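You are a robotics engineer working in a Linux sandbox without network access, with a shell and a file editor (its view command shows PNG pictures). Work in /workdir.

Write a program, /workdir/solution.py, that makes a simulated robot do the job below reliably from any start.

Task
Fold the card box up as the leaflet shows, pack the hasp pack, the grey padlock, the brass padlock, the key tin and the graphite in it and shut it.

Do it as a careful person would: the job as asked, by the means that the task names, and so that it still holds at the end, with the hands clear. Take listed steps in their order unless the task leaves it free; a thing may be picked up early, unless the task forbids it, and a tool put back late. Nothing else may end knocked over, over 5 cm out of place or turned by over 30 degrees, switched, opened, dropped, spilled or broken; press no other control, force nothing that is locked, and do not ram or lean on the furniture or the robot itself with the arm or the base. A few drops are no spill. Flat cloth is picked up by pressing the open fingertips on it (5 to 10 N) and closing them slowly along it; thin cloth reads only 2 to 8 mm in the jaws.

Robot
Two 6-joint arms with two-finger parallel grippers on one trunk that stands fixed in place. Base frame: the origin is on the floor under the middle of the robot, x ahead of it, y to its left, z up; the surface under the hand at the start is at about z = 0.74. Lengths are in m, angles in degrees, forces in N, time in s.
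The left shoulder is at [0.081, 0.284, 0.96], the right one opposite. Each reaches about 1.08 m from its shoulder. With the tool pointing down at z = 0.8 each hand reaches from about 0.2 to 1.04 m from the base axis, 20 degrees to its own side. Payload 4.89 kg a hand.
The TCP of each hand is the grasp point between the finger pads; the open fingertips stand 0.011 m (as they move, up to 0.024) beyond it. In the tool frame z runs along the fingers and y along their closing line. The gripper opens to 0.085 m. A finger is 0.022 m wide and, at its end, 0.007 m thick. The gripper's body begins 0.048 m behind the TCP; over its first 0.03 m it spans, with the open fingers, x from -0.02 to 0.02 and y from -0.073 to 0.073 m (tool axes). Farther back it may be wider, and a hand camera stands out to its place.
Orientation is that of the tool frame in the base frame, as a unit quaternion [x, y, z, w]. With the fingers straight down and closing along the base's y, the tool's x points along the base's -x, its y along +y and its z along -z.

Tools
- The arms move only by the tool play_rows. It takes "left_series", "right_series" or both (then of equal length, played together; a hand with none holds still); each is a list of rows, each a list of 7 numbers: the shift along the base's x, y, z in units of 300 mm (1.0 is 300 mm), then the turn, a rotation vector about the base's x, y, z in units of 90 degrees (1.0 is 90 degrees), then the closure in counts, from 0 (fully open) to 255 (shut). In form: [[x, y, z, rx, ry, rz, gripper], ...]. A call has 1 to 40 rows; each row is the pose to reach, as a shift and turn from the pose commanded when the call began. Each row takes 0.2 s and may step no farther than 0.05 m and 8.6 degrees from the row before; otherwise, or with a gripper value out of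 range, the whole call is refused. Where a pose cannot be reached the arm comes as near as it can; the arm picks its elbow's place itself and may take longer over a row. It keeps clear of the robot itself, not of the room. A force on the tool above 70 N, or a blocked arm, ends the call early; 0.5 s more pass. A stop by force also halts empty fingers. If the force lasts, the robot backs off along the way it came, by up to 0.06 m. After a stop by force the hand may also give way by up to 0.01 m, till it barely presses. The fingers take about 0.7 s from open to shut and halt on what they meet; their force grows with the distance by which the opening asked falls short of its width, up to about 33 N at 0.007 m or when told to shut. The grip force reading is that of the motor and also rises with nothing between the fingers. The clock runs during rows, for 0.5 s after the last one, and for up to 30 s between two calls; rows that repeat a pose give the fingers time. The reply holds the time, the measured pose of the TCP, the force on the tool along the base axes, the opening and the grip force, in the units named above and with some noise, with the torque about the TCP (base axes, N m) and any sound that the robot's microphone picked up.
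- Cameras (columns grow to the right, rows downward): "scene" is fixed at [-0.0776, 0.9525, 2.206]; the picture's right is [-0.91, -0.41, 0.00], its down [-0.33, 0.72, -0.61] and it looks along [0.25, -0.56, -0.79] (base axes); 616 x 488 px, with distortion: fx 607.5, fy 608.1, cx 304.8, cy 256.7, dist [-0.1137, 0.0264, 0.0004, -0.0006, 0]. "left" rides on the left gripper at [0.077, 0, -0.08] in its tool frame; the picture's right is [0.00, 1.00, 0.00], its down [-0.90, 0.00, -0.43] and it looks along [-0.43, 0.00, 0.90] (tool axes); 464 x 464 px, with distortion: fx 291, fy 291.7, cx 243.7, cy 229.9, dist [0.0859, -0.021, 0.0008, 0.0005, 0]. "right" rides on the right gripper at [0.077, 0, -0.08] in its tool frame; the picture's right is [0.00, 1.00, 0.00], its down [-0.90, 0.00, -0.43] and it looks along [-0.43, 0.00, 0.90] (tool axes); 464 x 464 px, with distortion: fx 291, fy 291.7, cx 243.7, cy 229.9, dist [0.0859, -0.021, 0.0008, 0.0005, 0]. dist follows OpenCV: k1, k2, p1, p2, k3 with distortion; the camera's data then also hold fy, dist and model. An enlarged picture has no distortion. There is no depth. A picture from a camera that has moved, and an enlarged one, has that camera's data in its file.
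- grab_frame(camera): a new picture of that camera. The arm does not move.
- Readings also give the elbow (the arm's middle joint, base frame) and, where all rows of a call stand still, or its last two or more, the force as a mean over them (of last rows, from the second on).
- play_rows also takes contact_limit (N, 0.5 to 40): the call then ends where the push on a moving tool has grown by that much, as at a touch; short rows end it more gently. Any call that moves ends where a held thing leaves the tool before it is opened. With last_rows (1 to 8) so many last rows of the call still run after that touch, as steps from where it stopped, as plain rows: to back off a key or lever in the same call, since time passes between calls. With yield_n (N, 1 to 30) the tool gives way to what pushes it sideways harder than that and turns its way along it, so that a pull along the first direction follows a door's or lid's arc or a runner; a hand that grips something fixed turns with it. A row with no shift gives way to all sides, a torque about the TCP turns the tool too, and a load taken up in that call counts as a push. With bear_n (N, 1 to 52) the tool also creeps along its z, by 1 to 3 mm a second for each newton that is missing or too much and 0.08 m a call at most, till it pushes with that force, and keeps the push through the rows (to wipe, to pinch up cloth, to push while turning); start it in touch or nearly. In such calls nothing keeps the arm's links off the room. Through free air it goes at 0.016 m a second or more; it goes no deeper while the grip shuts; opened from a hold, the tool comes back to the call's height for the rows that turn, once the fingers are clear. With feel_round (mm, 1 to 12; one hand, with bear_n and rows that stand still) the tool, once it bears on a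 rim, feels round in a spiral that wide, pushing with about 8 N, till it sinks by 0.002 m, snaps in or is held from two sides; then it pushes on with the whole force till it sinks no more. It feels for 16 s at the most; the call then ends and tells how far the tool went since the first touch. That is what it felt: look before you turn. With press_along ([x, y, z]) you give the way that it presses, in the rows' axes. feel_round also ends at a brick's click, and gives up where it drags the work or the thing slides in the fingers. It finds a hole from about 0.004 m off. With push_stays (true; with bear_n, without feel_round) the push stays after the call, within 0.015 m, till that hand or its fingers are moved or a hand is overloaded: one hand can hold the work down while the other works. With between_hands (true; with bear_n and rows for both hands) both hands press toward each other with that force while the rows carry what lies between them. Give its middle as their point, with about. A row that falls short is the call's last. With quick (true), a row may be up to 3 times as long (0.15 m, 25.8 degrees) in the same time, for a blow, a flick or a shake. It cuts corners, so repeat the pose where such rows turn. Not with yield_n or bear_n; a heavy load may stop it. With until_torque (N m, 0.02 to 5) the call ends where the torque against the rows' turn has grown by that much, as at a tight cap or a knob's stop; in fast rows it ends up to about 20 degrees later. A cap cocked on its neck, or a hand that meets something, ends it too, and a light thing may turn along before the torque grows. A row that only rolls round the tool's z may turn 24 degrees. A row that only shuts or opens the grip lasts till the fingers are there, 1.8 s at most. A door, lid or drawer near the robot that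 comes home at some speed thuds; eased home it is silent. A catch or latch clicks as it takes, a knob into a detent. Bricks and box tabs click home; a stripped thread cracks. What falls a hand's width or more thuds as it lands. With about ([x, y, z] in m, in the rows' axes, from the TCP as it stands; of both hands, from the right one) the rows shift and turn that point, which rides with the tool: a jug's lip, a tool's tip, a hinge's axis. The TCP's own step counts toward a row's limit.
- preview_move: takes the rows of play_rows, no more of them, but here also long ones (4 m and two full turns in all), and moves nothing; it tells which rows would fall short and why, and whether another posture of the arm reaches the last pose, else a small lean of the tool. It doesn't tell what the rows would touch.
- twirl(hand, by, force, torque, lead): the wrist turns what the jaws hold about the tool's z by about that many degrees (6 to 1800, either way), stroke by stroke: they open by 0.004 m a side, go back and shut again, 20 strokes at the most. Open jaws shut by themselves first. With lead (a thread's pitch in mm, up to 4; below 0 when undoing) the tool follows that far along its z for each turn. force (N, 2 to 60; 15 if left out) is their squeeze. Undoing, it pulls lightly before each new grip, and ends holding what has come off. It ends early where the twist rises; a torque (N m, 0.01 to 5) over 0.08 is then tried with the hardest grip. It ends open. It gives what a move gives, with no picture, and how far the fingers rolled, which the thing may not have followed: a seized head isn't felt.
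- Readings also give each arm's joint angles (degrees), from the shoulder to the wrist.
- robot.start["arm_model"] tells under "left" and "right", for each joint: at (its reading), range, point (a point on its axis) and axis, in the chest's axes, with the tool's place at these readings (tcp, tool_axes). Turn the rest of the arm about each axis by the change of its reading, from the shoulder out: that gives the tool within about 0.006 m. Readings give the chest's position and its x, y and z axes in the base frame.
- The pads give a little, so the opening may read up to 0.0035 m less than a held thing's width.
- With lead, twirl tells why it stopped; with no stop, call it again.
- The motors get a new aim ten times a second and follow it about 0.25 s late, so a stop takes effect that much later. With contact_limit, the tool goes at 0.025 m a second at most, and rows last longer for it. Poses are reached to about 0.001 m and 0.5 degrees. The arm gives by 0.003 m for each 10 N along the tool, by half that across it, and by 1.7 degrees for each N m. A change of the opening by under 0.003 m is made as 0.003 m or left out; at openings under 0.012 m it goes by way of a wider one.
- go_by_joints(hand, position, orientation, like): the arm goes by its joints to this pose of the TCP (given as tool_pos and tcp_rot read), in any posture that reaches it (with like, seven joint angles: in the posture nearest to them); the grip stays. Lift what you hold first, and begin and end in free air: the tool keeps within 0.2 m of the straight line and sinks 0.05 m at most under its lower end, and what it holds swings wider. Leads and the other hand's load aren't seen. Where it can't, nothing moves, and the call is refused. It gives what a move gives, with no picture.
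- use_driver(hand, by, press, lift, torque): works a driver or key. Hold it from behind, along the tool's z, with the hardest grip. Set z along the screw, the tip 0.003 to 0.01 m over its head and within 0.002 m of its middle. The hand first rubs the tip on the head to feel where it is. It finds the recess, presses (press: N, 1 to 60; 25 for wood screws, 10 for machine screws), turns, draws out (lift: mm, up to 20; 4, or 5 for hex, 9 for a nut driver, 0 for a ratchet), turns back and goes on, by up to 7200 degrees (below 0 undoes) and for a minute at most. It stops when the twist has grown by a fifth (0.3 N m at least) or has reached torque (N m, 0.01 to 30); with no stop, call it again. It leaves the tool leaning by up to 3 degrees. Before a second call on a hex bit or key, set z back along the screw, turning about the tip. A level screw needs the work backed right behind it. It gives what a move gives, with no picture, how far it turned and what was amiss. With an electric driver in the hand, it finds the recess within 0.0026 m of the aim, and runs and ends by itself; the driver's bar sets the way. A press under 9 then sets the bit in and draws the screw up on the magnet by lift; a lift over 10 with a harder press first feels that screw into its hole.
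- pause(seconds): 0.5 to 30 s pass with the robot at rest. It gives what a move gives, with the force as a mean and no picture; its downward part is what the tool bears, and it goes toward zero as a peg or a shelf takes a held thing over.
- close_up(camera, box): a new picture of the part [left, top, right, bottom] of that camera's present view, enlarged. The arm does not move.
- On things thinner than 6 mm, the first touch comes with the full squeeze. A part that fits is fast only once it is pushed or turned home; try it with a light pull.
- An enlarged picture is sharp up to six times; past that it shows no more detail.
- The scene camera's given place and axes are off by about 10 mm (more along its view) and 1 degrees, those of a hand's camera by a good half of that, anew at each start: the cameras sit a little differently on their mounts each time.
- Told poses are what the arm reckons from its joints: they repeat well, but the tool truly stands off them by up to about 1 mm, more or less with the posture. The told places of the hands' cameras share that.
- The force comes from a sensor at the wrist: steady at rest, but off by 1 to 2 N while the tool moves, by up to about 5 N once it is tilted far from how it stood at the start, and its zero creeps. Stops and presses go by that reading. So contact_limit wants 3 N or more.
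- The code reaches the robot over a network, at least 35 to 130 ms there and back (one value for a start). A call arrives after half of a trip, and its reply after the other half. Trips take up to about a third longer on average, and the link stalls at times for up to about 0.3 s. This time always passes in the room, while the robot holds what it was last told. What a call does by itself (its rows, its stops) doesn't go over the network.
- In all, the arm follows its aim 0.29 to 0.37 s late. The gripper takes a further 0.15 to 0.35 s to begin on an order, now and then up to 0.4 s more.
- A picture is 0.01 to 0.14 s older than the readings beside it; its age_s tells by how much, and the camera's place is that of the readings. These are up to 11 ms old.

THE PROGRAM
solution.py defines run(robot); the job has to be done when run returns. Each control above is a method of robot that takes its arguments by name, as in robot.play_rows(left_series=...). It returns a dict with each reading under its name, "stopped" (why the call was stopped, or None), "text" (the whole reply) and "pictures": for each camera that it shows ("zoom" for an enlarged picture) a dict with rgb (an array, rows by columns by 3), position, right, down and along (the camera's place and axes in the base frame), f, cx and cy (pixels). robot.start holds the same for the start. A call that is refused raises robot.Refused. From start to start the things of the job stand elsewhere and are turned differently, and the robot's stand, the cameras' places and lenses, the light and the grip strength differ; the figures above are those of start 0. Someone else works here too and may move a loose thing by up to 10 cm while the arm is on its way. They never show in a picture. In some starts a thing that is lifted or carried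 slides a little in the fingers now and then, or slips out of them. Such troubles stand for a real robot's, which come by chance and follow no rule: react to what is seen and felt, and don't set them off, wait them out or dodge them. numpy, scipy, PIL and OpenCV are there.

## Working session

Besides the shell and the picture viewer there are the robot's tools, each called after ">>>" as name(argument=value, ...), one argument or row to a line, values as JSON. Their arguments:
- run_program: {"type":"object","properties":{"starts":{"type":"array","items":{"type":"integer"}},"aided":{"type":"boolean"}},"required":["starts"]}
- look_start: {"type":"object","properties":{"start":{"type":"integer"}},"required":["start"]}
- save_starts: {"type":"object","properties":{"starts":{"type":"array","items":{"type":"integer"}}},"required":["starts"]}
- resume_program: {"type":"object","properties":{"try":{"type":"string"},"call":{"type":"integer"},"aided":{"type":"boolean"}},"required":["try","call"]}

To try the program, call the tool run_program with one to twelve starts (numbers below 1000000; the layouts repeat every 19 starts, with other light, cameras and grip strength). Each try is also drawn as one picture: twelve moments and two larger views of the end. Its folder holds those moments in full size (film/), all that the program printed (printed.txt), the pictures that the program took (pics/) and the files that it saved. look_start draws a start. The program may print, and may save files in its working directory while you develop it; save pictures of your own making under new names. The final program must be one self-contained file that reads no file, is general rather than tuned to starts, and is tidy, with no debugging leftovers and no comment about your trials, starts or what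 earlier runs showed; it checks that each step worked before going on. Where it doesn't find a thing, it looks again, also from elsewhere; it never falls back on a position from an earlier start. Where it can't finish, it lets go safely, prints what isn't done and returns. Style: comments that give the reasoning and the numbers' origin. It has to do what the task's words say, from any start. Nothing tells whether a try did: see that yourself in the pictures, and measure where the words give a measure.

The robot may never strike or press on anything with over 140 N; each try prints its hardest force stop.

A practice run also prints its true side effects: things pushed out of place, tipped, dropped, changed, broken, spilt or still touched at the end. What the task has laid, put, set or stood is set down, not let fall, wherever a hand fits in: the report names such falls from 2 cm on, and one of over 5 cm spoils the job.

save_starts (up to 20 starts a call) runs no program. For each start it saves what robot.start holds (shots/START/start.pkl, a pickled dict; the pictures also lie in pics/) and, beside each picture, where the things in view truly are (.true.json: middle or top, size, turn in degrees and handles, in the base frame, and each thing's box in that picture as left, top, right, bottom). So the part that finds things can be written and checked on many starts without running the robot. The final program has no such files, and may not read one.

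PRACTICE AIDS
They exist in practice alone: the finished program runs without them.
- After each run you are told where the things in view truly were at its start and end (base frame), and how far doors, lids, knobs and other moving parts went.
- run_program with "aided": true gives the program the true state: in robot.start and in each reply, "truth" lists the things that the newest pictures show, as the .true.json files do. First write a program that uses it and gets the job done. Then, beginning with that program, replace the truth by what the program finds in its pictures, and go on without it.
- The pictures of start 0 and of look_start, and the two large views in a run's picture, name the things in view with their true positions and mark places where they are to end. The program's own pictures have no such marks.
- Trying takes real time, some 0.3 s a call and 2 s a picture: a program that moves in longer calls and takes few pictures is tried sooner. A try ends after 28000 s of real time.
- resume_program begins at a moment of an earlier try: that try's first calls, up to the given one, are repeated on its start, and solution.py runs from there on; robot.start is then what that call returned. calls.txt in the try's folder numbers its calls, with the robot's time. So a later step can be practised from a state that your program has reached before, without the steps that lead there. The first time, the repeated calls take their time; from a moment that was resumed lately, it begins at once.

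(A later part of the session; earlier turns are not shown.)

```bash
cd /workdir && cat src/d_eyes.py src/e_items.py
```

```text
class Camera:
    """What is learnt about a hand camera: the error of its mount (mm and degrees) and its colour cast."""

    def __init__(self):
        self.mount, self.gains = np.zeros(6), np.ones(3, np.float32)


class View:
    """One picture of a hand camera. Colours are judged by their shares of blue and green against red,
    which shade and exposure leave alone: blue is 0.2 of red on the wooden table, 0.6 on card, 1 on paper."""
    CARD_TINT = np.array([1, 0.82, 0.6])

    def __init__(self, picture, camera, gap=85):
        self.picture, self.camera, self.mount = picture, camera, camera.mount
        self.rgb = np.asarray(picture["rgb"], np.float32) * camera.gains
        red, green, blue = np.moveaxis(cv2.GaussianBlur(self.rgb, (0, 0), 0.7) + 4, 2, 0)
        self.red, self.green, self.blue = red, green / red, blue / red
        # The fingers fill the lower part of the picture, but for the gap between them.
        rows, columns = np.indices(red.shape)
        self.free = (rows < picture["cy"] + 24 + gap / 4) | (abs(columns - picture["cx"]) < 1.05 * gap)
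        warm = (red > 30) & (self.blue < 0.78) & (self.green < 0.95) & self.free
        self.card = np.where(warm, np.clip((self.blue - 0.4) / 0.1, -1, 1), 0).astype(np.float32)

    def cast(self, box):
        """The gains that give the flat blank the card's usual tint."""
        on = (self.cover(box, folded({})) > 0) & (self.card > 0)
        return self.CARD_TINT / (1, np.median(self.green[on]), np.median(self.blue[on]))

    def station(self, mount=None):
        """The camera's place and axes (rows), put right by the error of its mount (mm and degrees)."""
        mount = self.mount if mount is None else mount
        told = np.array([self.picture[key] for key in ("right", "down", "along")])
        return np.array(self.picture["position"]) * 1000 + mount[:3] @ told, turn(np.radians(mount[3:])) @ told

    def pixels(self, points, mount=None):
        place, camera = self.station(mount)
        x, y, z = np.moveaxis((points - place) @ camera.T, -1, 0)
        # What lies beside or behind the camera is put well outside the picture.
        z = np.maximum(z, np.hypot(x, y) / 1.6 + 1e-6)
        x, y = x / z, y / z
        k1, k2, p1, p2, k3 = self.picture["dist"]
        r2 = x * x + y * y
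        scale = 1 + r2 * (k1 + r2 * (k2 + r2 * k3))
        u = x * scale + 2 * p1 * x * y + p2 * (r2 + 2 * x * x)
        v = y * scale + 2 * p2 * x * y + p1 * (r2 + 2 * y * y)
        return np.stack([u * self.picture["f"] + self.picture["cx"], v * self.picture["fy"] + self.picture["cy"]], -1)

    @staticmethod
    def read(image, pixels):
        """The image's values at these pixels (rows, columns, 2); 0 outside the picture."""
        return cv2.remap(image.astype(np.float32), pixels.astype(np.float32), None, cv2.INTER_LINEAR)

    def cover(self, box, corners):
        """Where the box would show in this picture."""
        mask = np.zeros(self.card.shape, np.uint8)
        for panel in corners.values():
            rim = np.linspace(panel, np.roll(panel, -1, 1), 4).reshape(-1, 3)
            outline = self.pixels(box.point(rim))
            cv2.fillConvexPoly(mask, cv2.convexHull(np.round(outline * 16).astype(np.int32)), 1, shift=4)
        return mask

    def ripple(self, box, a, b):
        """How strongly the flutes of a cut edge show along the line from a to b (box frame), or up to
        3 mm beside it. They repeat about every 6 mm; slots, creases and wood grain are plain along their length."""
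        line = np.linspace(a, b, int(np.linalg.norm(b - a)))
        pixels = self.pixels(box.point(line + np.arange(-3, 3.1, 0.5)[:, None, None] * np.cross(unit(b - a), UP)))
        shade = np.log(self.read(self.rgb[..., 1], pixels) + 8)
        swing = np.abs(shade[:, 3:-3] - (shade[:, :-6] + shade[:, 6:]) / 2)
        return np.median(swing * self.read(self.free, pixels[:, 3:-3]), 1).max()


class Plan:
    """A square grid on a level plane, to lay pictures out as seen from straight above."""

    def __init__(self, centre, half, cell, height=TABLE):
        self.corner, self.cell = np.subtract(centre[:2], half), cell
        steps = np.arange(0, 2 * half, cell)
        x, y = np.meshgrid(self.corner[0] + steps, self.corner[1] + steps)
        self.points = np.stack([x, y, np.full(x.shape, height)], -1)

    def draw(self, view, image):
        return view.read(image, view.pixels(self.points))

    def best(self, layers, stamps):
        """The (score, place, key) of the stamp that gathers the most evidence. A stamp has an image for
        each layer of evidence, with its origin in the middle."""
        found = []
        for key, stamp in stamps:
            _, score, _, cell = cv2.minMaxLoc(sum(cv2.filter2D(layer, -1, image, borderType=cv2.BORDER_CONSTANT)
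                                                  for layer, image in zip(layers, stamp)))
            found.append((score, self.corner + np.array(cell) * self.cell, key))
        return max(found, key=lambda item: item[0])

    def stamp(self, outlines, half):
        """Convex outlines (mm about the origin) as an image."""
        middle = int(half / self.cell)
        image = np.zeros((2 * middle + 1,) * 2, np.float32)
        for outline in outlines:
            cells = np.round((np.asarray(outline) / self.cell + middle) * 16).astype(np.int32)
            cv2.fillConvexPoly(image, cv2.convexHull(cells), 1, shift=4)
        return image


def search_box(views, box, angles, swing):
    """The box's rough place: its shape, as the first view's camera would see it on the table, is tried
    everywhere and turned by up to `swing` degrees."""
    plan = Plan(box.origin, 520, 5)
    evidence = np.clip(sum(plan.draw(view, view.card) for view in views), -1, 1)
    eye, corners = views[0].station()[0], folded(angles)

    def shadow(frame, panel):
        rays = frame.point(panel.reshape(-1, 3)) - eye
        return (eye + rays * (TABLE - eye[2]) / rays[:, 2:] - frame.origin)[:, :2]

    frames = [box.moved(0, 0, degrees) for degrees in np.arange(-swing, swing + 1, 3)]
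    _, place, frame = plan.best([evidence], ((f, [plan.stamp([shadow(f, p) for p in corners.values()], 420)])
                                             for f in frames))
    return Frame(*place, frame.heading, box.mirrored)


def rim_points(corners):
    """Points all round each panel (face, point, xyz), with each edge's direction and its panel's middle."""
    points, along, middles = [], [], []
    for name, panel in corners.items():
        outline = np.array(PANELS[name][3])
        for i in range(len(outline)):
            count = int(np.linalg.norm(outline[i] - outline[i - 1]) / 7)
            share = (np.arange(1, count) / max(count, 1))[None, :, None]
            points.append(panel[:, i - 1, None] + share * (panel[:, i] - panel[:, i - 1])[:, None])
            along += [unit(panel[0, i] - panel[0, i - 1])] * share.size
            middles += [panel.mean((0, 1))] * share.size
    return np.concatenate(points, 1), np.array(along), np.array(middles)


def match_rim(view, box, angles, reach):
    """Pairs the box's outline with the border between card and table, up to `reach` pixels away. Gives the
    points' indices in rim_points, the pixels found and the normals there, and how many points were tried."""
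    corners = folded(angles)
    points, along, middles = rim_points(corners)
    faces = view.pixels(box.point(points))
    run = view.pixels(box.point(points[0] + along)) - faces[0]
    normals = run[:, ::-1] * (1, -1) / (np.linalg.norm(run, axis=1, keepdims=True) + 1e-9)
    normals *= np.sign(np.sum(normals * (faces.mean(0) - view.pixels(box.point(middles))), 1))[:, None]
    face = np.argmax(np.sum(faces * normals, 2), 0)
    at = faces[face, np.arange(len(face))]

    def across(image, offsets):
        return view.read(image, at[:, None] + normals[:, None] * np.asarray(offsets)[:, None])

    outer = across(view.cover(box, corners), [2.5, 4, 6]).max(1) < 0.5
    steps = np.arange(-reach - 3, reach + 3.1, 0.5)
    card, blue = across(view.card, steps), across(view.blue, steps)
    # An edge has card 1.5 to 3 pixels before it and wood as far behind it; of several, the nearest counts.
    last = len(steps) - 12
    before = np.min([card[:, k:k + last] for k in range(4)], 0)
    behind = np.max([card[:, k:k + last] for k in range(9, 13)], 0)
    clean = (before > 0.3) & (behind < -0.3)
    start = np.argmin(np.where(clean, np.abs(steps[6:6 + last]), np.inf), 1)
    window = np.take_along_axis(blue, start[:, None] + np.arange(13), 1)
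    inside, outside = window[:, :3].mean(1, keepdims=True), window[:, -3:].mean(1, keepdims=True)
    share = np.clip((window - outside) / np.maximum(inside - outside, 0.05), 0, 1)
    offset = steps[start] + 0.5 * (share.sum(1) - 0.5)
    tried = outer & (np.abs(across(view.card, [-4, 4])).min(1) > 0.3)
    good = np.flatnonzero(outer & clean.any(1))
    return (face[good], good), (at + normals * offset[:, None])[good], normals[good], np.count_nonzero(tried)


def fit_box(views, box, angles, loose=(), calibrate=False):
    """Fits the box's place, and the angles of the `loose` creases, to its outline in the views. With
    `calibrate` the errors of the cameras' mounts are fitted too. Also gives how many outline points
    agree, and what share that is of those in view."""
    mounts = list({id(view.mount): view.mount for view in views}.values()) if calibrate else []
    # What each unknown may be off by; for a mount it is the stated 5 mm (more along the view) and 0.5 degrees.
    spread = np.r_[10, 10, 3, [10] * len(loose), [5, 5, 8, 0.5, 0.5, 0.5] * len(mounts)]

    def unpack(x):
        bent = {**angles, **{name: angles.get(name, 0) + change for name, change in zip(loose, x[3:])}}
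        return box.moved(*x[:3]), bent, dict(zip(map(id, mounts), x[3 + len(loose):].reshape(-1, 6)))

    def misses(x, matches):
        frame, bent, errors = unpack(x)
        points = frame.point(rim_points(folded(bent))[0] if loose else rim)
        return np.concatenate([np.sum((view.pixels(points[index], errors.get(id(view.mount))) - found) * normals, 1)
                               for view, (index, found, normals, _) in zip(views, matches)])

    x, rim = np.zeros(len(spread)), rim_points(folded(angles))[0]
    for reach in (14, 8, 4, 3):
        matches = [match_rim(view, *unpack(x)[:2], reach) for view in views]
        x = least_squares(lambda x: np.r_[misses(x, matches), 0.5 * x / spread], x, x_scale=spread,
                          loss="cauchy", f_scale=reach / 6, max_nfev=12).x
        for mount in mounts:
            mount[:] = unpack(x)[2][id(mount)]
    agree = np.count_nonzero(np.abs(misses(x, matches)) < 1.5)
    return *unpack(x)[:2], agree, agree / max(sum(match[3] for match in matches), agree, 1)


def overlap(views, box, angles):
    """The pixels of card less those of wood where the box would show."""
    corners = folded(angles)
    return sum(view.card[view.cover(box, corners) > 0].sum() for view in views)


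def scan_crease(views, box, angles, name):
    """The angle of one crease at which the box covers the most card and the least wood. Where the
    pictures cannot tell, the angle stays as it was expected. Ears stand before card, so they are
    found by their fluted upper edge instead."""
    def score(angle):
        return overlap(views, box, {**angles, name: angle}) - 3 * abs(angle - angles.get(name, 0))

    def flutes(angle):
        edge = folded({**angles, name: angle})[name].mean(0)[1:3]
        return max(view.ripple(box, *edge) for view in views)

    if name.endswith("ear"):
        return max(range(-25, 135, 3), key=flutes)
    return max([angles.get(name, 0), *range(-15, 111, 5)], key=score)


def unmoved(views, box, angles):
    """Whether the box is within about 4 mm of this place: then a shift of 8 mm or more fits the pictures
    worse, or along an edge just as well, but never clearly better."""
    here = overlap(views, box, angles)
    gains = np.array([[overlap(views, box.moved(*far * ray(a), 0), angles) - here for a in np.arange(8) * np.pi / 4]
                      for far in (8, 35, 80)])
    log("   glance", gains[0].min().round(), gains.max(1).round())  # dev
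    return gains.max() < -0.1 * gains[0].min() and gains[0].min() < -500


def lid_angle(views, box):
    """The angle of a lid that is nearly shut: the one at which its print lies alike in two views.
    None if there is no such angle."""
    def printed(view, lid):
        strip = np.array([lid_point(90, lid, along, -CARD / 2) for along in range(60, 160)])
        pixels = view.pixels(box.point(strip[:, None] + np.outer(np.arange(-88, 89), (1, 0, 0))))
        shade = np.log(view.read(view.rgb[..., 1], pixels) + 8)
        free = cv2.erode((view.read(view.free, pixels) > 0.99).astype(np.uint8), np.ones((13, 13)))
        detail = (cv2.GaussianBlur(shade, (0, 0), 1) - cv2.GaussianBlur(shade, (0, 0), 4)) * free
        return detail / (np.linalg.norm(detail) + 1e-6)

    likeness, lid = max((np.sum(printed(views[0], lid) * printed(views[1], lid)), lid) for lid in np.arange(55, 100, 0.5))
    log("   likeness", round(likeness, 2), lid)  # dev
    return lid if likeness > 0.55 else None


class Room:
    """What the box and the hands have to keep to: the table's top, the leaflet and the green board."""
    LEAN = np.radians(28)                       # the leaflet leans back by this much
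    HEIGHT, DEPTH, WIDTH = 265, 193, 420        # and its stand measures this
    ITEM_TOP = 30                               # the board with the things on it

    def __init__(self, views):
        plan, raised = (Plan((520, -50), 620, 2, TABLE + height) for height in (0, 11))

        def seen(plan, masks):
            union = np.max([plan.draw(view, mask & view.free) > 0.5 for view, mask in zip(views, masks)], 0)
            return cv2.morphologyEx(union.astype(np.uint8), cv2.MORPH_OPEN, np.ones((5, 5))) > 0

        wood = seen(plan, [view.card < -0.5 for view in views])
        card = seen(plan, [view.card > 0.5 for view in views])
        paper = seen(plan, [(view.blue > 0.78) & (view.green < 1.1) & (view.red > 90) for view in views])
        green = seen(raised, [view.green > np.maximum(1.0, view.blue + 0.15) for view in views])
        # The leaflet's foot is where, going away from the robot, table or card gives way to paper.
        foot = plan.points[paper & ~np.roll(paper, 1, 1) & np.roll(wood | card, 5, 1) & np.roll(wood | card, 9, 1)]
        if wood.sum() < 10000 or len(foot) < 50 or green.sum() < 1000:
            raise Trouble("the table, the leaflet or the board was not found")
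        self.top = ConvexHull(plan.points[wood][:, :2]).equations
        _, labels, stats, _ = cv2.connectedComponentsWithStats(green.astype(np.uint8))
        cells = raised.points[labels == 1 + np.argmax(stats[1:, cv2.CC_STAT_AREA])][:, :2]
        middle, size, degrees = cv2.minAreaRect(cells.astype(np.float32))
        self.board, self.board_half = np.array(middle), np.array(size) / 2 + 5
        self.board_axes = ray(np.radians([degrees, degrees + 90])).T
        self.set_leaflet(foot[(foot[:, 0] > plan.points[wood][:, 0].min() + 250) & (self.from_board(foot) > 20), :2])

    def set_leaflet(self, points):
        lines = [(normal, distance) for normal in ray(np.radians(np.arange(-35, 35, 0.5))).T
                 for distance in points[::8] @ normal]
        points = max((points[abs(points @ normal - distance) < 3] for normal, distance in lines), key=len)
        self.back = unit([1, -np.polyfit(points[:, 1], points[:, 0], 1)[0]])
        self.foot = np.mean(points @ self.back) - 4     # the sheet's lower edge stands a little proud
        self.across = np.array([-self.back[1], self.back[0]])
        # An end that was hidden may lie as far out as the leaflet's width allows.
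        low, high = np.percentile(points @ self.across, [1, 99])
        self.ends = min(low, high - self.WIDTH), max(high, low + self.WIDTH)

    def on_table(self, points):
        return -(points[..., :2] @ self.top[:, :2].T + self.top[:, 2]).max(-1)

    def from_leaflet(self, points):
        """Distance from the leaflet's stand; like the next one it errs low and is negative inside."""
        behind, height = points[..., :2] @ self.back - self.foot, points[..., 2] - TABLE
        across = points[..., :2] @ self.across
        return np.max([height * np.sin(self.LEAN) - behind * np.cos(self.LEAN), height - self.HEIGHT,
                       behind - self.DEPTH, self.ends[0] - across, across - self.ends[1]], 0)

    def from_board(self, points):
        beside = (np.abs((points[..., :2] - self.board) @ self.board_axes.T) - self.board_half).max(-1)
        return np.maximum(beside, points[..., 2] - TABLE - self.ITEM_TOP)


# Points on a finger: along its width, out from its pad and up from its tip. It is thin at the tip only, and
# flares toward the knuckle; the last 4 mm of that flare are left out, since they merely brush the card aside.
FINGER = np.array([(x, y, z) for x in (-11, -4, 4, 11) for y, z in ((0, 0), (6, 0), (13, 6.5), (19, 38))])


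def laid(flat, foot, heading):
    """Points of a flat shape, turned to the heading and put at `foot`."""
    return foot + np.column_stack([flat, np.zeros(len(flat))]) @ turn(UP * heading).T


class Item:
    """A thing to pack. Its own x runs along its length, on a padlock toward the shackle; the jaws close
    across its width. Sizes are those of its body (mm), hues in degrees."""

    def __init__(self, name, size, hues, place, along, shackle=0, disc=False):
        self.name, self.hues, self.place, self.along = name, hues, place, along
        self.length, self.width, self.height = size
        self.shackle, self.disc = shackle, disc
        corners = ray(np.radians(np.arange(0, 360, 20))).T if disc else [(1, 1), (1, -1), (-1, -1), (-1, 1)]
        self.body = np.multiply(corners, size[:2]) / 2
        foot, top, out = self.length / 2, self.length / 2 + shackle, 0.37 * self.width
        bars = [[(foot, out), (top - 9, out), (top - 9, out - 6), (foot, out - 6)],
                [(top - 9, out), (top, out - 11), (top, 0), (top - 6, 0), (top - 11, out - 6)]]
        self.bars = [np.multiply(bar, (1, s)) for bar in bars for s in (1, -1)] if shackle else []

    def evidence(self, view):
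        """Two images that are +1 where the body's colour shows, or a shackle's, and -1 for other colours.
        Glare and lettering only add white, so hue tells the things apart, and white counts a little for any."""
        hue, colour, light = np.moveaxis(cv2.cvtColor(cv2.GaussianBlur(view.rgb, (0, 0), 0.8), cv2.COLOR_RGB2HSV), 2, 0)
        pale = colour < 0.17
        if self.hues:
            # Card and wood have hues up to about 35, like shaded brass, but card is duller and wood is richer.
            own = (hue > self.hues[0]) & (hue < self.hues[1]) & ~pale & ((abs(hue - 32) > 8) | (abs(colour - 0.65) < 0.13))
        else:
            own = pale & (light > 40) & (light < 215)
        own = cv2.morphologyEx(cv2.medianBlur(own.astype(np.uint8), 3), cv2.MORPH_CLOSE, np.ones((9, 9))) > 0
        # Chrome mirrors the room and the card, only duller.
        chrome = (pale | (colour < 0.34) & (hue < 60)) & (light > 40)
        return [np.select([own, pale & (light > 150), pale], [1, 0.4, -0.2], -1) * view.free,
                np.where(chrome, 1, -1) * view.free]

    def find(self, view, near, reach, room):
        """Its foot's middle, its heading and the score of the best match within `reach` of the point `near`."""
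        evidence, eye = self.evidence(view), view.station()[0]
        foot, heading, span = np.array(near, float), 0, 0 if self.disc else 180 if self.shackle else 90
        for cell, step in ((2, 6), (1, 1)):
            plan = Plan(foot, reach + 70, cell, foot[2] + self.height)
            # Seen from aside, the thing's foot peeps out from under its top, toward the camera.
            peep = (eye - foot)[:2] * self.height / (eye - foot)[2]
            possible = (room.on_table(plan.points) > 0) & (room.from_leaflet(plan.points) > 0)
            layers = [np.where(possible, plan.draw(view, image), -1).astype(np.float32) for image in evidence]
            score, place, heading = plan.best(layers, ((a, self.stamp(plan, a, peep)) for a in
                                                       heading + np.radians(np.arange(-span, span + 1, step))))
            foot[:2], reach, span = place, 0, min(span, 6)
        return foot, heading, score

    def stamp(self, plan, heading, peep):
        """The thing's shape less a border round it, scaled so that a perfect match gives 1.5.
        Half of a padlock's score comes from its shackle."""
        def part(outlines, weight):
            shape = plan.stamp(outlines, 70)
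            border = cv2.dilate(shape, np.ones((3, 3)), iterations=6 // plan.cell) - shape
            return weight * (shape / shape.sum() - 0.5 * border / border.sum())

        R = turn(UP * heading)[:2, :2].T
        body = [np.vstack([self.body @ R, self.body @ R + peep])]
        if self.shackle:
            return [part(body, 0.7), part([bar @ R + peep / 2 for bar in self.bars], 0.3)]
        return [part(body, 1)]

    def outline(self, foot, heading):
        return laid(np.vstack([*np.linspace(self.body, np.roll(self.body, 1, 0), 8), *self.bars]), foot, heading)

    def fingers(self, foot, heading, shift, spare):
        """Where the fingers stand that take it `shift` along from its middle, with `spare` room beside each."""
        return foot + np.vstack([(FINGER + (shift, self.width / 2 + spare, 0)) * (1, side, 1)
                                 for side in (1, -1)]) @ turn(UP * heading).T


# In the order of packing. The places (box frame) leave room for the fingers between the things, and for
# the lid's wings and tuck along the walls.
ITEMS = [Item("hasp pack", (92, 38, 18), (195, 255), (-37, 30), (1, 0)),
         Item("grey padlock", (36, 45, 18), None, (-52, -22), (0, -1), shackle=29),
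         Item("brass padlock", (33, 40, 16), (33, 66), (9.5, -22), (0, -1), shackle=26),
         Item("key tin", (46, 46, 18), (110, 165), (51, 36), (0, 1), disc=True),
         Item("graphite", (78, 26, 18), (-1, 20), (62, -32), (0, 1))]
```

```bash
cd /workdir && cat src/f_work.py src/i_run.py src/dev1.py
```

```text
class Worker:
    """Seeing and getting about: what every step of the job needs."""

    def __init__(self, robot):
        self.robot, self.rig = robot, Rig(robot)
        self.cameras = {hand: Camera() for hand in HANDS}
        self.box = self.room = self.front = self.back = None
        self.bent = {}      # the creases' angles as they are believed to be

    def top(self):
        return max(panel[..., 2].max() for panel in folded(self.bent).values())

    @staticmethod
    def over(pose, height):
        return pose.moved(UP * max(0, TABLE + height - pose.tip[2]))

    def travel(self, goals, height=None):
        """Up, across and down to the goals: together where there is room, else in turn or round each other."""
        height = max(self.top() + 35, 70) if height is None else height
        best, most = None, 0
        for level, aside, order in itertools.product((height, max(height, 300)), (0, 70, 150), (None, HANDS, HANDS[::-1])):
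            out = {h: np.array([0, aside if h == "left" else -aside, 0]) for h in goals}
            up = {h: self.over(self.rig.aim[h], level) for h in goals}
            down = {h: [self.over(goal, level), goal] for h, goal in goals.items()}
            stages = [{h: [up[h]] + down[h] for h in goals}]
            if aside:
                stages = [{h: [up[h], up[h].moved(out[h])] for h in goals},
                          {h: [down[h][0].moved(out[h])] for h in goals}, down]
            if order:
                if len(goals) == 1:
                    continue
                stages = [{h: ways[h]} for ways in stages for h in order]
            try:
                rooms = self.rig.clearance(stages)
            except Trouble:
                continue
            if min(rooms) > most:
                best, most = stages, min(rooms) + 2
            # No way can have more room than there is at its ends.
            if min(rooms) > max(min(20, rooms[0] - 3, rooms[-1] - 3), 0):
                break
        if best is None:
            raise Trouble("no free way was found for the arms")
        for ways in best:
            self.rig.go(ways, rest=1)
        for hand in goals:
            self.rig.settle(hand)

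    def stand_clear(self):
        """Lets go of any card, draws the fingers back the way they point and lifts both hands."""
        for hand in HANDS:
            aim = self.rig.aim[hand]
            if aim.tip[2] < TABLE + 250:
                loose = aim.moved(gap=min(self.rig.opening(hand) + 12, 85))
                drawn = loose.moved(-aim.R[:, 2] * 60)
                for way in ([loose, loose], [drawn, self.over(drawn, 260)]):
                    with contextlib.suppress(Trouble):
                        self.rig.move({hand: way}, step=20, rest=1)
                self.rig.settle(hand)

    @staticmethod
    def eye(spot, height, side=(-1, 0, 0), tilt=20):
        """The open hand's pose that has its camera `height` over `spot`, on that side of the fingers. The
        camera squints at them by 25 degrees, so with a tilt of 20 it looks nearly straight down."""
        R = axes(np.sin(np.radians(tilt)) * np.array(side) - np.cos(np.radians(tilt)) * UP, np.array(side))
        return Pose(np.array([*spot[:2], TABLE + height]) - R @ (77, 0, -80), R, 85)

    def snap(self, hand):
        return View(self.robot.grab_frame(camera=hand)["pictures"][hand], self.cameras[hand], self.rig.opening(hand))

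    def views_from(self, goals, height=None):
        self.travel(goals, height)
        return [self.snap(hand) for hand in goals]

    def overview(self, shift):
        """From 470 mm up the two cameras take in all of the table that the arms can work on."""
        return self.views_from({"right": self.eye((520 + shift, -260 - shift), 470),
                                "left": self.eye((520 + shift, 170 + shift), 470)}, 300)

    def survey(self):
        """Finds the blank, learns the cameras' errors from it and maps the table."""
        views = [View(self.robot.start["pictures"][hand], self.cameras[hand]) for hand in HANDS]
        for shift in (0, -90, 90):
            views = self.overview(shift) + views
            rough = search_box(views[:2], Frame(500, -150, 0), {}, 180)
            self.box = Frame(*rough.origin[:2], rough.heading)
            self.front, self.back = HANDS[::-1] if self.box.mirrored else HANDS
            # A mount's error turns with the hand and the blank does not, so rolled views tell them apart;
            # a low view tells the mount's shift from its tilt.
            close = []
            for away, height, side, tilt in ((230, 410, 1, 0), (110, 410, -1, 20), (170, 200, -1, 20)):
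                goals = {hand: self.eye(self.box.point((0, -77 + e * away, 0)), height, self.box.vector((0, e * side, 0)), tilt)
                         for hand, e in ((self.front, 1), (self.back, -1))}
                try:
                    close += self.views_from(goals, 290)
                except Trouble:
                    for hand in HANDS:
                        with contextlib.suppress(Trouble):
                            self.travel(self.both({hand: goals[hand]}), 290)
                            close.append(self.snap(hand))
            close += self.views_from(self.look_poses(), 285)
            self.box, _, agree, share = fit_box(views[:2] + close, self.box, {}, calibrate=True)
            log("   survey", agree, round(share, 2), len(close), *[c.mount for c in self.cameras.values()])  # dev
            if share < 0.7 or agree < 400:
                for camera in self.cameras.values():
                    camera.mount[:] = 0
                continue
            for camera in self.cameras.values():
                camera.gains *= np.mean([view.cast(self.box) for view in close if view.camera is camera], 0)
            views = [View(view.picture, view.camera) for view in views + close]
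            with contextlib.suppress(Trouble):
                self.room = Room(views)
                self.rig.obstacles.append(lambda balls: (self.room.from_leaflet(balls[:, :3]) - balls[:, 3]).min())
                self.compare()  # dev
                return
        raise Trouble("the blank, the leaflet or the board was not found")

    def look_poses(self, shift=0, over=(30, -250)):
        """One camera over the box's floor and one over its lid. At that height an arm reaches 730 mm;
        a camera that stays short looks ahead instead, so that the fingers do not hide the far side."""
        poses = {}
        for hand, y in zip((self.front, self.back), over):
            spot = self.box.point((20 + shift, y, 0))[:2]
            out = spot - self.rig.arms[hand].base
            short = out * max(0, 1 - 730 / np.linalg.norm(out))
            poses[hand] = self.eye(spot - short, 400 - shift, tilt=17 - np.degrees((short[0] - shift) / 400))
        return poses

    def aside(self, hand):
        """A pose out of the other hand's way, from which the camera still sees the box."""
        return self.eye(self.box.origin + (0, 300 if hand == "left" else -300, 0), 400)

    def both(self, poses):
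        return {hand: poses.get(hand) or self.aside(hand) for hand in HANDS}

    def make_out(self, views, loose=()):
        """Finds the box in the views, and the angles of the creases `loose`. Tells whether it did."""
        # A back wall that has been laid flat again creeps up a little. The outline cannot tell an ear's angle.
        restless = ["back wall"] if self.bent.get("back wall", 90) < 20 else []
        fitted = list(dict.fromkeys(name for name in (*loose, *restless) if not name.endswith("ear")))
        fits = []
        for search in (False, True):
            box = search_box(views, self.box, self.bent, 45) if search else self.box
            box, bent, agree, share = fit_box(views, box, self.bent, restless)
            if loose:
                for name in loose * min(len(loose), 2):
                    bent[name] = scan_crease(views, box, bent, name)
                box, bent, agree, share = fit_box(views, box, bent, fitted)
            fits.append((agree, share, box, bent))
            if share > 0.85:
                break
        agree, share, box, bent = max(fits, key=lambda fit: fit[0])
        log("   look", [(a, round(s, 2)) for a, s, *_ in fits], {name: round(bent[name]) for name in (*loose, *restless)})  # dev
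        if agree < 50 or share < 0.6:
            return False
        self.box, self.bent = box, bent
        self.compare()  # dev
        return True

    def look(self, *loose):
        """Looks at the box from above, if need be from other places too."""
        for shift in (0, -60, 50):
            with contextlib.suppress(Trouble):
                if self.make_out(self.views_from(self.look_poses(shift)), loose):
                    return
        if not self.make_out(self.overview(0), loose):
            raise Trouble("the box was not found")

    def in_place(self):
        """Whether the box is still where it was seen, judged from where the hands are."""
        return unmoved([self.snap(hand) for hand in HANDS], self.box, self.bent)

    def arrive(self, goals, *later):
        """Brings the hands to poses at the box, with room for the poses that come `later`. The box may be moved
        while they are on their way, so they stop just over it for a glance, and look afresh if that leaves a doubt."""
        planned, still = self.box, False
        for doubts in range(5):
            if len(goals) == 2:
                self.make_room([{**goals, **change} for change in ({}, *later)], planned)
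            poses = {hand: self.box.adopt(pose, planned) for hand, pose in goals.items()}
            self.travel(self.both({hand: self.over(pose, max(self.top() + 22, 45)) for hand, pose in poses.items()}))
            if still or self.in_place():
                return self.rig.go({hand: [pose] for hand, pose in poses.items()}, step=5, contact_limit=10)
            before = self.box
            self.look()
            still = doubts and self.box.near(before, 3)
        raise Trouble("the box does not stay in its place")

    def hand_for(self, side):
        """The hand that works a flap on this side, and which way along the box's y its arm is. The left arm
        cannot reach all of the far side, and the near side lies too close to the right arm's base."""
        hand = "right" if side == "far" else "left"
        return hand, 1 if hand == self.front else -1

    def pinch(self, side, box, gap=34, height=25):
        hand, d = self.hand_for(side)
        return {hand: box.pose((SIDES[side] * 102.5, 0, height), (0, d), gap=gap)}

    def handles(self, box):
        """The sides that stand and that a hand could pinch, if the box were at this place."""
        return [side for side in SIDES if self.bent.get(f"{side} side", 0) > 70 and self.bent.get("lid", 0) < 30
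                and self.rig.room_for(self.both(self.pinch(side, box))) > 4]

    def best_place(self, stances, planned):
        """The place that best suits the stances, which are given for the box at the place `planned`, and a side
        to slide it there by. None if it had better stay."""
        room, now, handles = self.room, self.box, self.handles(self.box)
        rim = rim_points(folded(self.bent))[0][0, ::3]
        balls = np.vstack([pose.balls() for stance in stances for pose in stance.values()])
        middles, radii = planned.local(balls[:, :3]), balls[:, 3]
        low = [(hand, planned.local(pose.tip)) for stance in stances for hand, pose in stance.items()
               if pose.tip[2] < TABLE + 12]

        def free(box):
            return min(room.from_leaflet(box.point(rim)).min() - 6, room.from_board(box.point(rim)).min())

        def lack(box):
            """The mm that are missing between things, or between the table's edge and what has to be on it."""
            hands, standing = box.point(middles), box.point([tip for _, tip in low] + [(-101, 89, 0), (-101, -89, 0)])
            return np.maximum([12 - free(box), 15 - room.on_table(standing).min(),
                               *(10 - (gap(hands) - radii).min() for gap in (room.from_leaflet, room.from_board))], 0).sum()

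        def squeeze(box):
            """The same for the arms, down at the box and over it."""
            return max(0, *(9 - self.rig.room_for(self.both({hand: box.adopt(pose, planned).moved(UP * up)
                                                             for hand, pose in stance.items()}))
                            for stance in stances for up in (0, 70)))

        def off(box):
            """Squarely before the robot, and a little to the right, both arms reach every part. A hard touch
            nearer than 345 mm to its base can set an arm shaking."""
            near = [345 - np.linalg.norm(box.point(tip)[:2] - self.rig.arms[hand].base) for hand, tip in low]
            return np.abs(box.point((0, -77, 0))[:2] - (500, -235)) @ (0.3, 0.15) + 90 * abs(box.axes[1, 0]) + max([0] + near)

        # Each mm that is missing costs 10, and a slide has to gain 40.
        best, limit = None, 10 * (lack(now) + squeeze(now)) + off(now) - 40
        if not handles or limit < 10:
            return None
        square = np.degrees(np.angle(np.exp(1j * (np.pi / (-2 if now.mirrored else 2) - now.heading))))
        places = [now.moved(x - now.origin[0], y - now.origin[1], square + degrees)
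                  for x in range(400, 581, 10) for y in range(-380, -19, 20) for degrees in range(-20, 21, 4)]
        for cost, place in sorted(((10 * lack(place) + off(place), place) for place in places), key=lambda pair: pair[0]):
            if cost >= limit:
                break
            if min(map(free, now.way_to(place))) >= min(free(now) - 1, 5):
                cost += 10 * squeeze(place)
                sides = cost < limit and [side for side in self.handles(place) if side in handles]
                if sides:
                    best, limit = (place, sides[0]), cost
        log("   goal", best and (best[0].origin[:2], round(np.degrees(best[0].heading)), best[1], (best[0].origin - now.origin)[:2]), "lack", round(lack(now)), round(squeeze(now)), round(off(now)), "->", round(limit))  # dev
        return best

    def make_room(self, stances, planned):
        """Slides the box, by a pinch on a side, if the hands would be short of room or reach where it is."""
        for _ in range(3):
            choice = self.best_place(stances, planned)
            if choice is None:
                return
            goal, side = choice
            hand = self.hand_for(side)[0]
            self.arrive(self.pinch(side, self.box))
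            self.rig.go({hand: [self.pinch(side, self.box, 0)[hand]]}, rest=1)
            self.rig.go({hand: [self.pinch(side, box, 0, 25.5)[hand] for box in self.box.way_to(goal)]}, step=15, rest=1)
            self.box = goal
            self.rig.go({hand: [self.pinch(side, goal)[hand]]}, rest=2)
            self.look()
            if self.box.near(goal, 6):
                return

    def touch_step(self, hand, pose):
        """The mm a row at which to meet the table. Near its base an arm takes a touch badly above 4 mm a second."""
        return 0.8 if np.linalg.norm(pose.p[:2] - self.rig.arms[hand].base) < 345 else 2

    def press(self, hand, pose, newtons):
        """Goes to the pose, creeps down until the hand bears with this force, and keeps it up."""
        self.rig.go({hand: [pose]}, rest=2, bear_n=newtons, press_along=[0, 0, -1], push_stays=True)
        self.rig.settle(hand)

    def hold(self, hand, against=(0, 0), newtons=45):
        """Presses the card to the table and keeps pressing. With a friction of 0.4, 45 N stand up to a
        push of 15 N; the hand also leans 7 N into the push that is to come from `against`."""
        aim = self.rig.aim[hand]
        down = aim.moved(-UP * (aim.tip[2] - TABLE + 2))
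        self.rig.go({hand: [down]}, step=self.touch_step(hand, down))
        self.press(hand, down, newtons)
        # Sideways the arm gives 1 mm for every 3 N.
        excess = self.rig.force(hand) * (1, 1, 0) + 7 * self.box.vector([*against, 0])
        self.press(hand, self.rig.aim[hand].moved(excess / 3), newtons)
        log("   hold", self.box.axes @ self.rig.force(hand), self.box.local(self.rig.measured(hand).tip))  # dev
        for _ in range(4):
            if self.rig.force(hand)[2] > 0.7 * newtons:
                return
            self.press(hand, self.rig.aim[hand], newtons)
        raise Trouble("the card is not held down")

    def release(self, hand):
        self.rig.go({hand: [self.rig.aim[hand].moved(UP * 25)]}, step=13, rest=1)
        self.rig.settle(hand)

    def repeat(self, act, done, tries=4):
        """Does `act` until `done` says that it has worked."""
        for attempt in range(tries):
            try:
                act(attempt)
            except Trouble as trouble:
                print("Starting the step again:", trouble)
                self.stand_clear()
            if done():
                return
        raise Trouble(f"it did not work in {tries} attempts")


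def run(robot):
    job = Packer(robot)
    steps = job.steps()
    try:
        while steps:
            steps[0][1]()
            steps.pop(0)
        print("The box is folded, packed and shut.")
    except (Trouble, robot.Refused) as trouble:
        print(f"Stopped, because {trouble}. Not done: {', '.join(name for name, _ in steps)}.")
    job.stand_clear()


# ---------------- dev harness ----------------
import pickle, time, base64, traceback, zlib
np.set_printoptions(precision=1,suppress=True,linewidth=200)
LOG=open('log.txt','w')
def log(*a): print(*a,file=LOG,flush=True)
def true_frame(d):
    ps=[];ls=[]
    L={'card box front wall':(0,89),'card box back wall':(0,-89),'card box left side':(101.3,0),'card box right side':(-101.3,0)}
    for n,l in L.items():
        if n in d: ps.append(d[n]['pivot'][:2]); ls.append(l)
    if 'card box' in d: ps.append(d['card box']['centre'][:2]); ls.append((0,0))
    if 'card box lid' in d and 'card box back wall' in d and abs(d['card box back wall']['now'])<3:
        ps.append(d['card box lid']['pivot'][:2]); ls.append((0,-138.4))
        if abs(d['card box lid']['now'])<3: ps.append(d['card box lid']['centre'][:2]); ls.append((0,-222.7))
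    if len(ps)<2: return None
    P=np.array(ps)@[1,1j]*1000; Lc=np.array(ls)@[1,1j]
    r=np.sum((P-P.mean())*np.conj(Lc-Lc.mean())); r/=abs(r); o=P.mean()-r*Lc.mean()
    return Frame(o.real,o.imag,np.angle(r)+np.pi/2)
class Proxy:
    def __init__(s,r):
        s.r=r; s.n=0; s.start=dict(r.start); s.Refused=r.Refused; s.truth={}; s.pics=0; s.kept={}
    def __getattr__(s,k):
        def f(**kw):
            t=getattr(s.r,k)(**kw); s.n+=1
            if k!='grab_frame':
                s.truth={}
                if t.get('stopped'): log('   STOP',t['stopped'][:200])
                if t.get('heard'): log('   HEARD',t['heard'])
            else:
                s.truth.update({x['name']:x for x in t.get('truth') or []})
                s.kept[s.n]=(kw['camera'],{k:v for k,v in t['pictures'][kw['camera']].items() if k!='rgb'},t.get('truth'),s.job.box and dict(s.job.box.__dict__),dict(s.job.bent),s.job.rig.opening(kw['camera']))
            return t
        return f
SHORT={'lid':'lid','lid flap':'tuck'}
def angles(job):
    out=[]; known=job.__dict__.setdefault('known',{})
    for n,t in job.robot.truth.items():
        if n.startswith('card box') and 'now' in t:
            m=n[9:]; m=SHORT.get(m) or ''.join(w[0] for w in m.split())
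            if abs(t['now']-known.get(m,0))>1.5: out.append(f"{m}={t['now']:.0f}"); known[m]=t['now']
    return ' '.join(out)
def compare(job):
    B=true_frame(job.robot.truth)
    if B is not None:
        log(f"   [{job.rig.reply['clock']:.0f}s #{job.robot.n}] true at",job.box.local(B.origin)[:2],'%.1f'%((np.degrees(B.heading-job.box.heading)+180)%360-180),angles(job))
def show(job,tag,cam):
    g=job.rig
    if SHOW: job.robot.grab_frame(camera=cam)
    log(f"   [{g.reply['clock']:.0f}s #{job.robot.n}]",tag,'FL',job.box.axes@g.force('left'),'FR',job.box.axes@g.force('right'),angles(job))
def compare_item(job,item,found):
    t=job.robot.truth.get(item.name); s=''
    if t and found:
        a=np.radians(t['yaw']+(90 if item.shackle else 0)); c=np.array(t['centre'][:2])*1000-ray(a)*item.shackle/2
        per=360 if item.shackle else 180; e=found[0][:2]-c
        s='err %.1f %.1f %.0f tilt %s'%(e@ray(a),e@ray(a+np.pi/2),0 if item.disc else (np.degrees(found[1]-a)+per/2)%per-per/2,t.get('tilt'))
    log(f'   #{job.robot.n} spot',item.name,found and (job.box.local(found[0]),round(found[2],2)),s)
Worker.compare,Worker.show,Worker.compare_item=compare,show,compare_item
def dump(job):
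    return dict(box=job.box and job.box.__dict__,room=job.room and job.room.__dict__,bent=job.bent,seen=job.seen,inside=job.inside,cams={h:c.__dict__ for h,c in job.cameras.items()},model=job.robot.start['arm_model'])
def restore(job,st):
    job.box=Frame.__new__(Frame); job.box.__dict__.update(st['box']); job.room=Room.__new__(Room); job.room.__dict__.update(st['room'])
    job.bent,job.seen,job.inside=dict(st['bent']),dict(st['seen']),list(st.get('inside',[]))
    for h,c in st['cams'].items(): job.cameras[h].__dict__.update(c)
    job.front,job.back=HANDS[::-1] if job.box.mirrored else HANDS
    job.rig.obstacles.append(lambda balls: (job.room.from_leaflet(balls[:, :3]) - balls[:, 3]).min())
def run(robot):
    global print
    robot=Proxy(robot); first=0; t0=time.time()
    print=lambda *a,file=None,flush=None: LOG.write(' '.join(map(str,a))+'\n') and LOG.flush()
    if STATE:
        st=pickle.loads(zlib.decompress(base64.b64decode(STATE))); first=st['step']; robot.n=st['call']
        robot.start={**robot.pause(seconds=0.5),'arm_model':st['model']}
    job=robot.job=Packer(robot)
    if STATE: restore(job,st)
    try:
        for k,(name,step) in list(enumerate(job.steps()))[first:LAST]:
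            pickle.dump({**dump(job),'step':k,'call':robot.n},open(f'state{k}.pkl','wb'))
            log(f"== {k} {name} #{robot.n} {job.rig.reply['clock']:.0f}s real {time.time()-t0:.0f}")
            HOOK(job,k)
            step()
        log('DONE',job.rig.reply['clock'],round(time.time()-t0))
    except Exception:
        log('FAILED',traceback.format_exc()[-700:])
    pickle.dump(robot.kept,open('kept.pkl','wb'))
    job.stand_clear()
def HOOK(job,k): pass
TRACE=False
```

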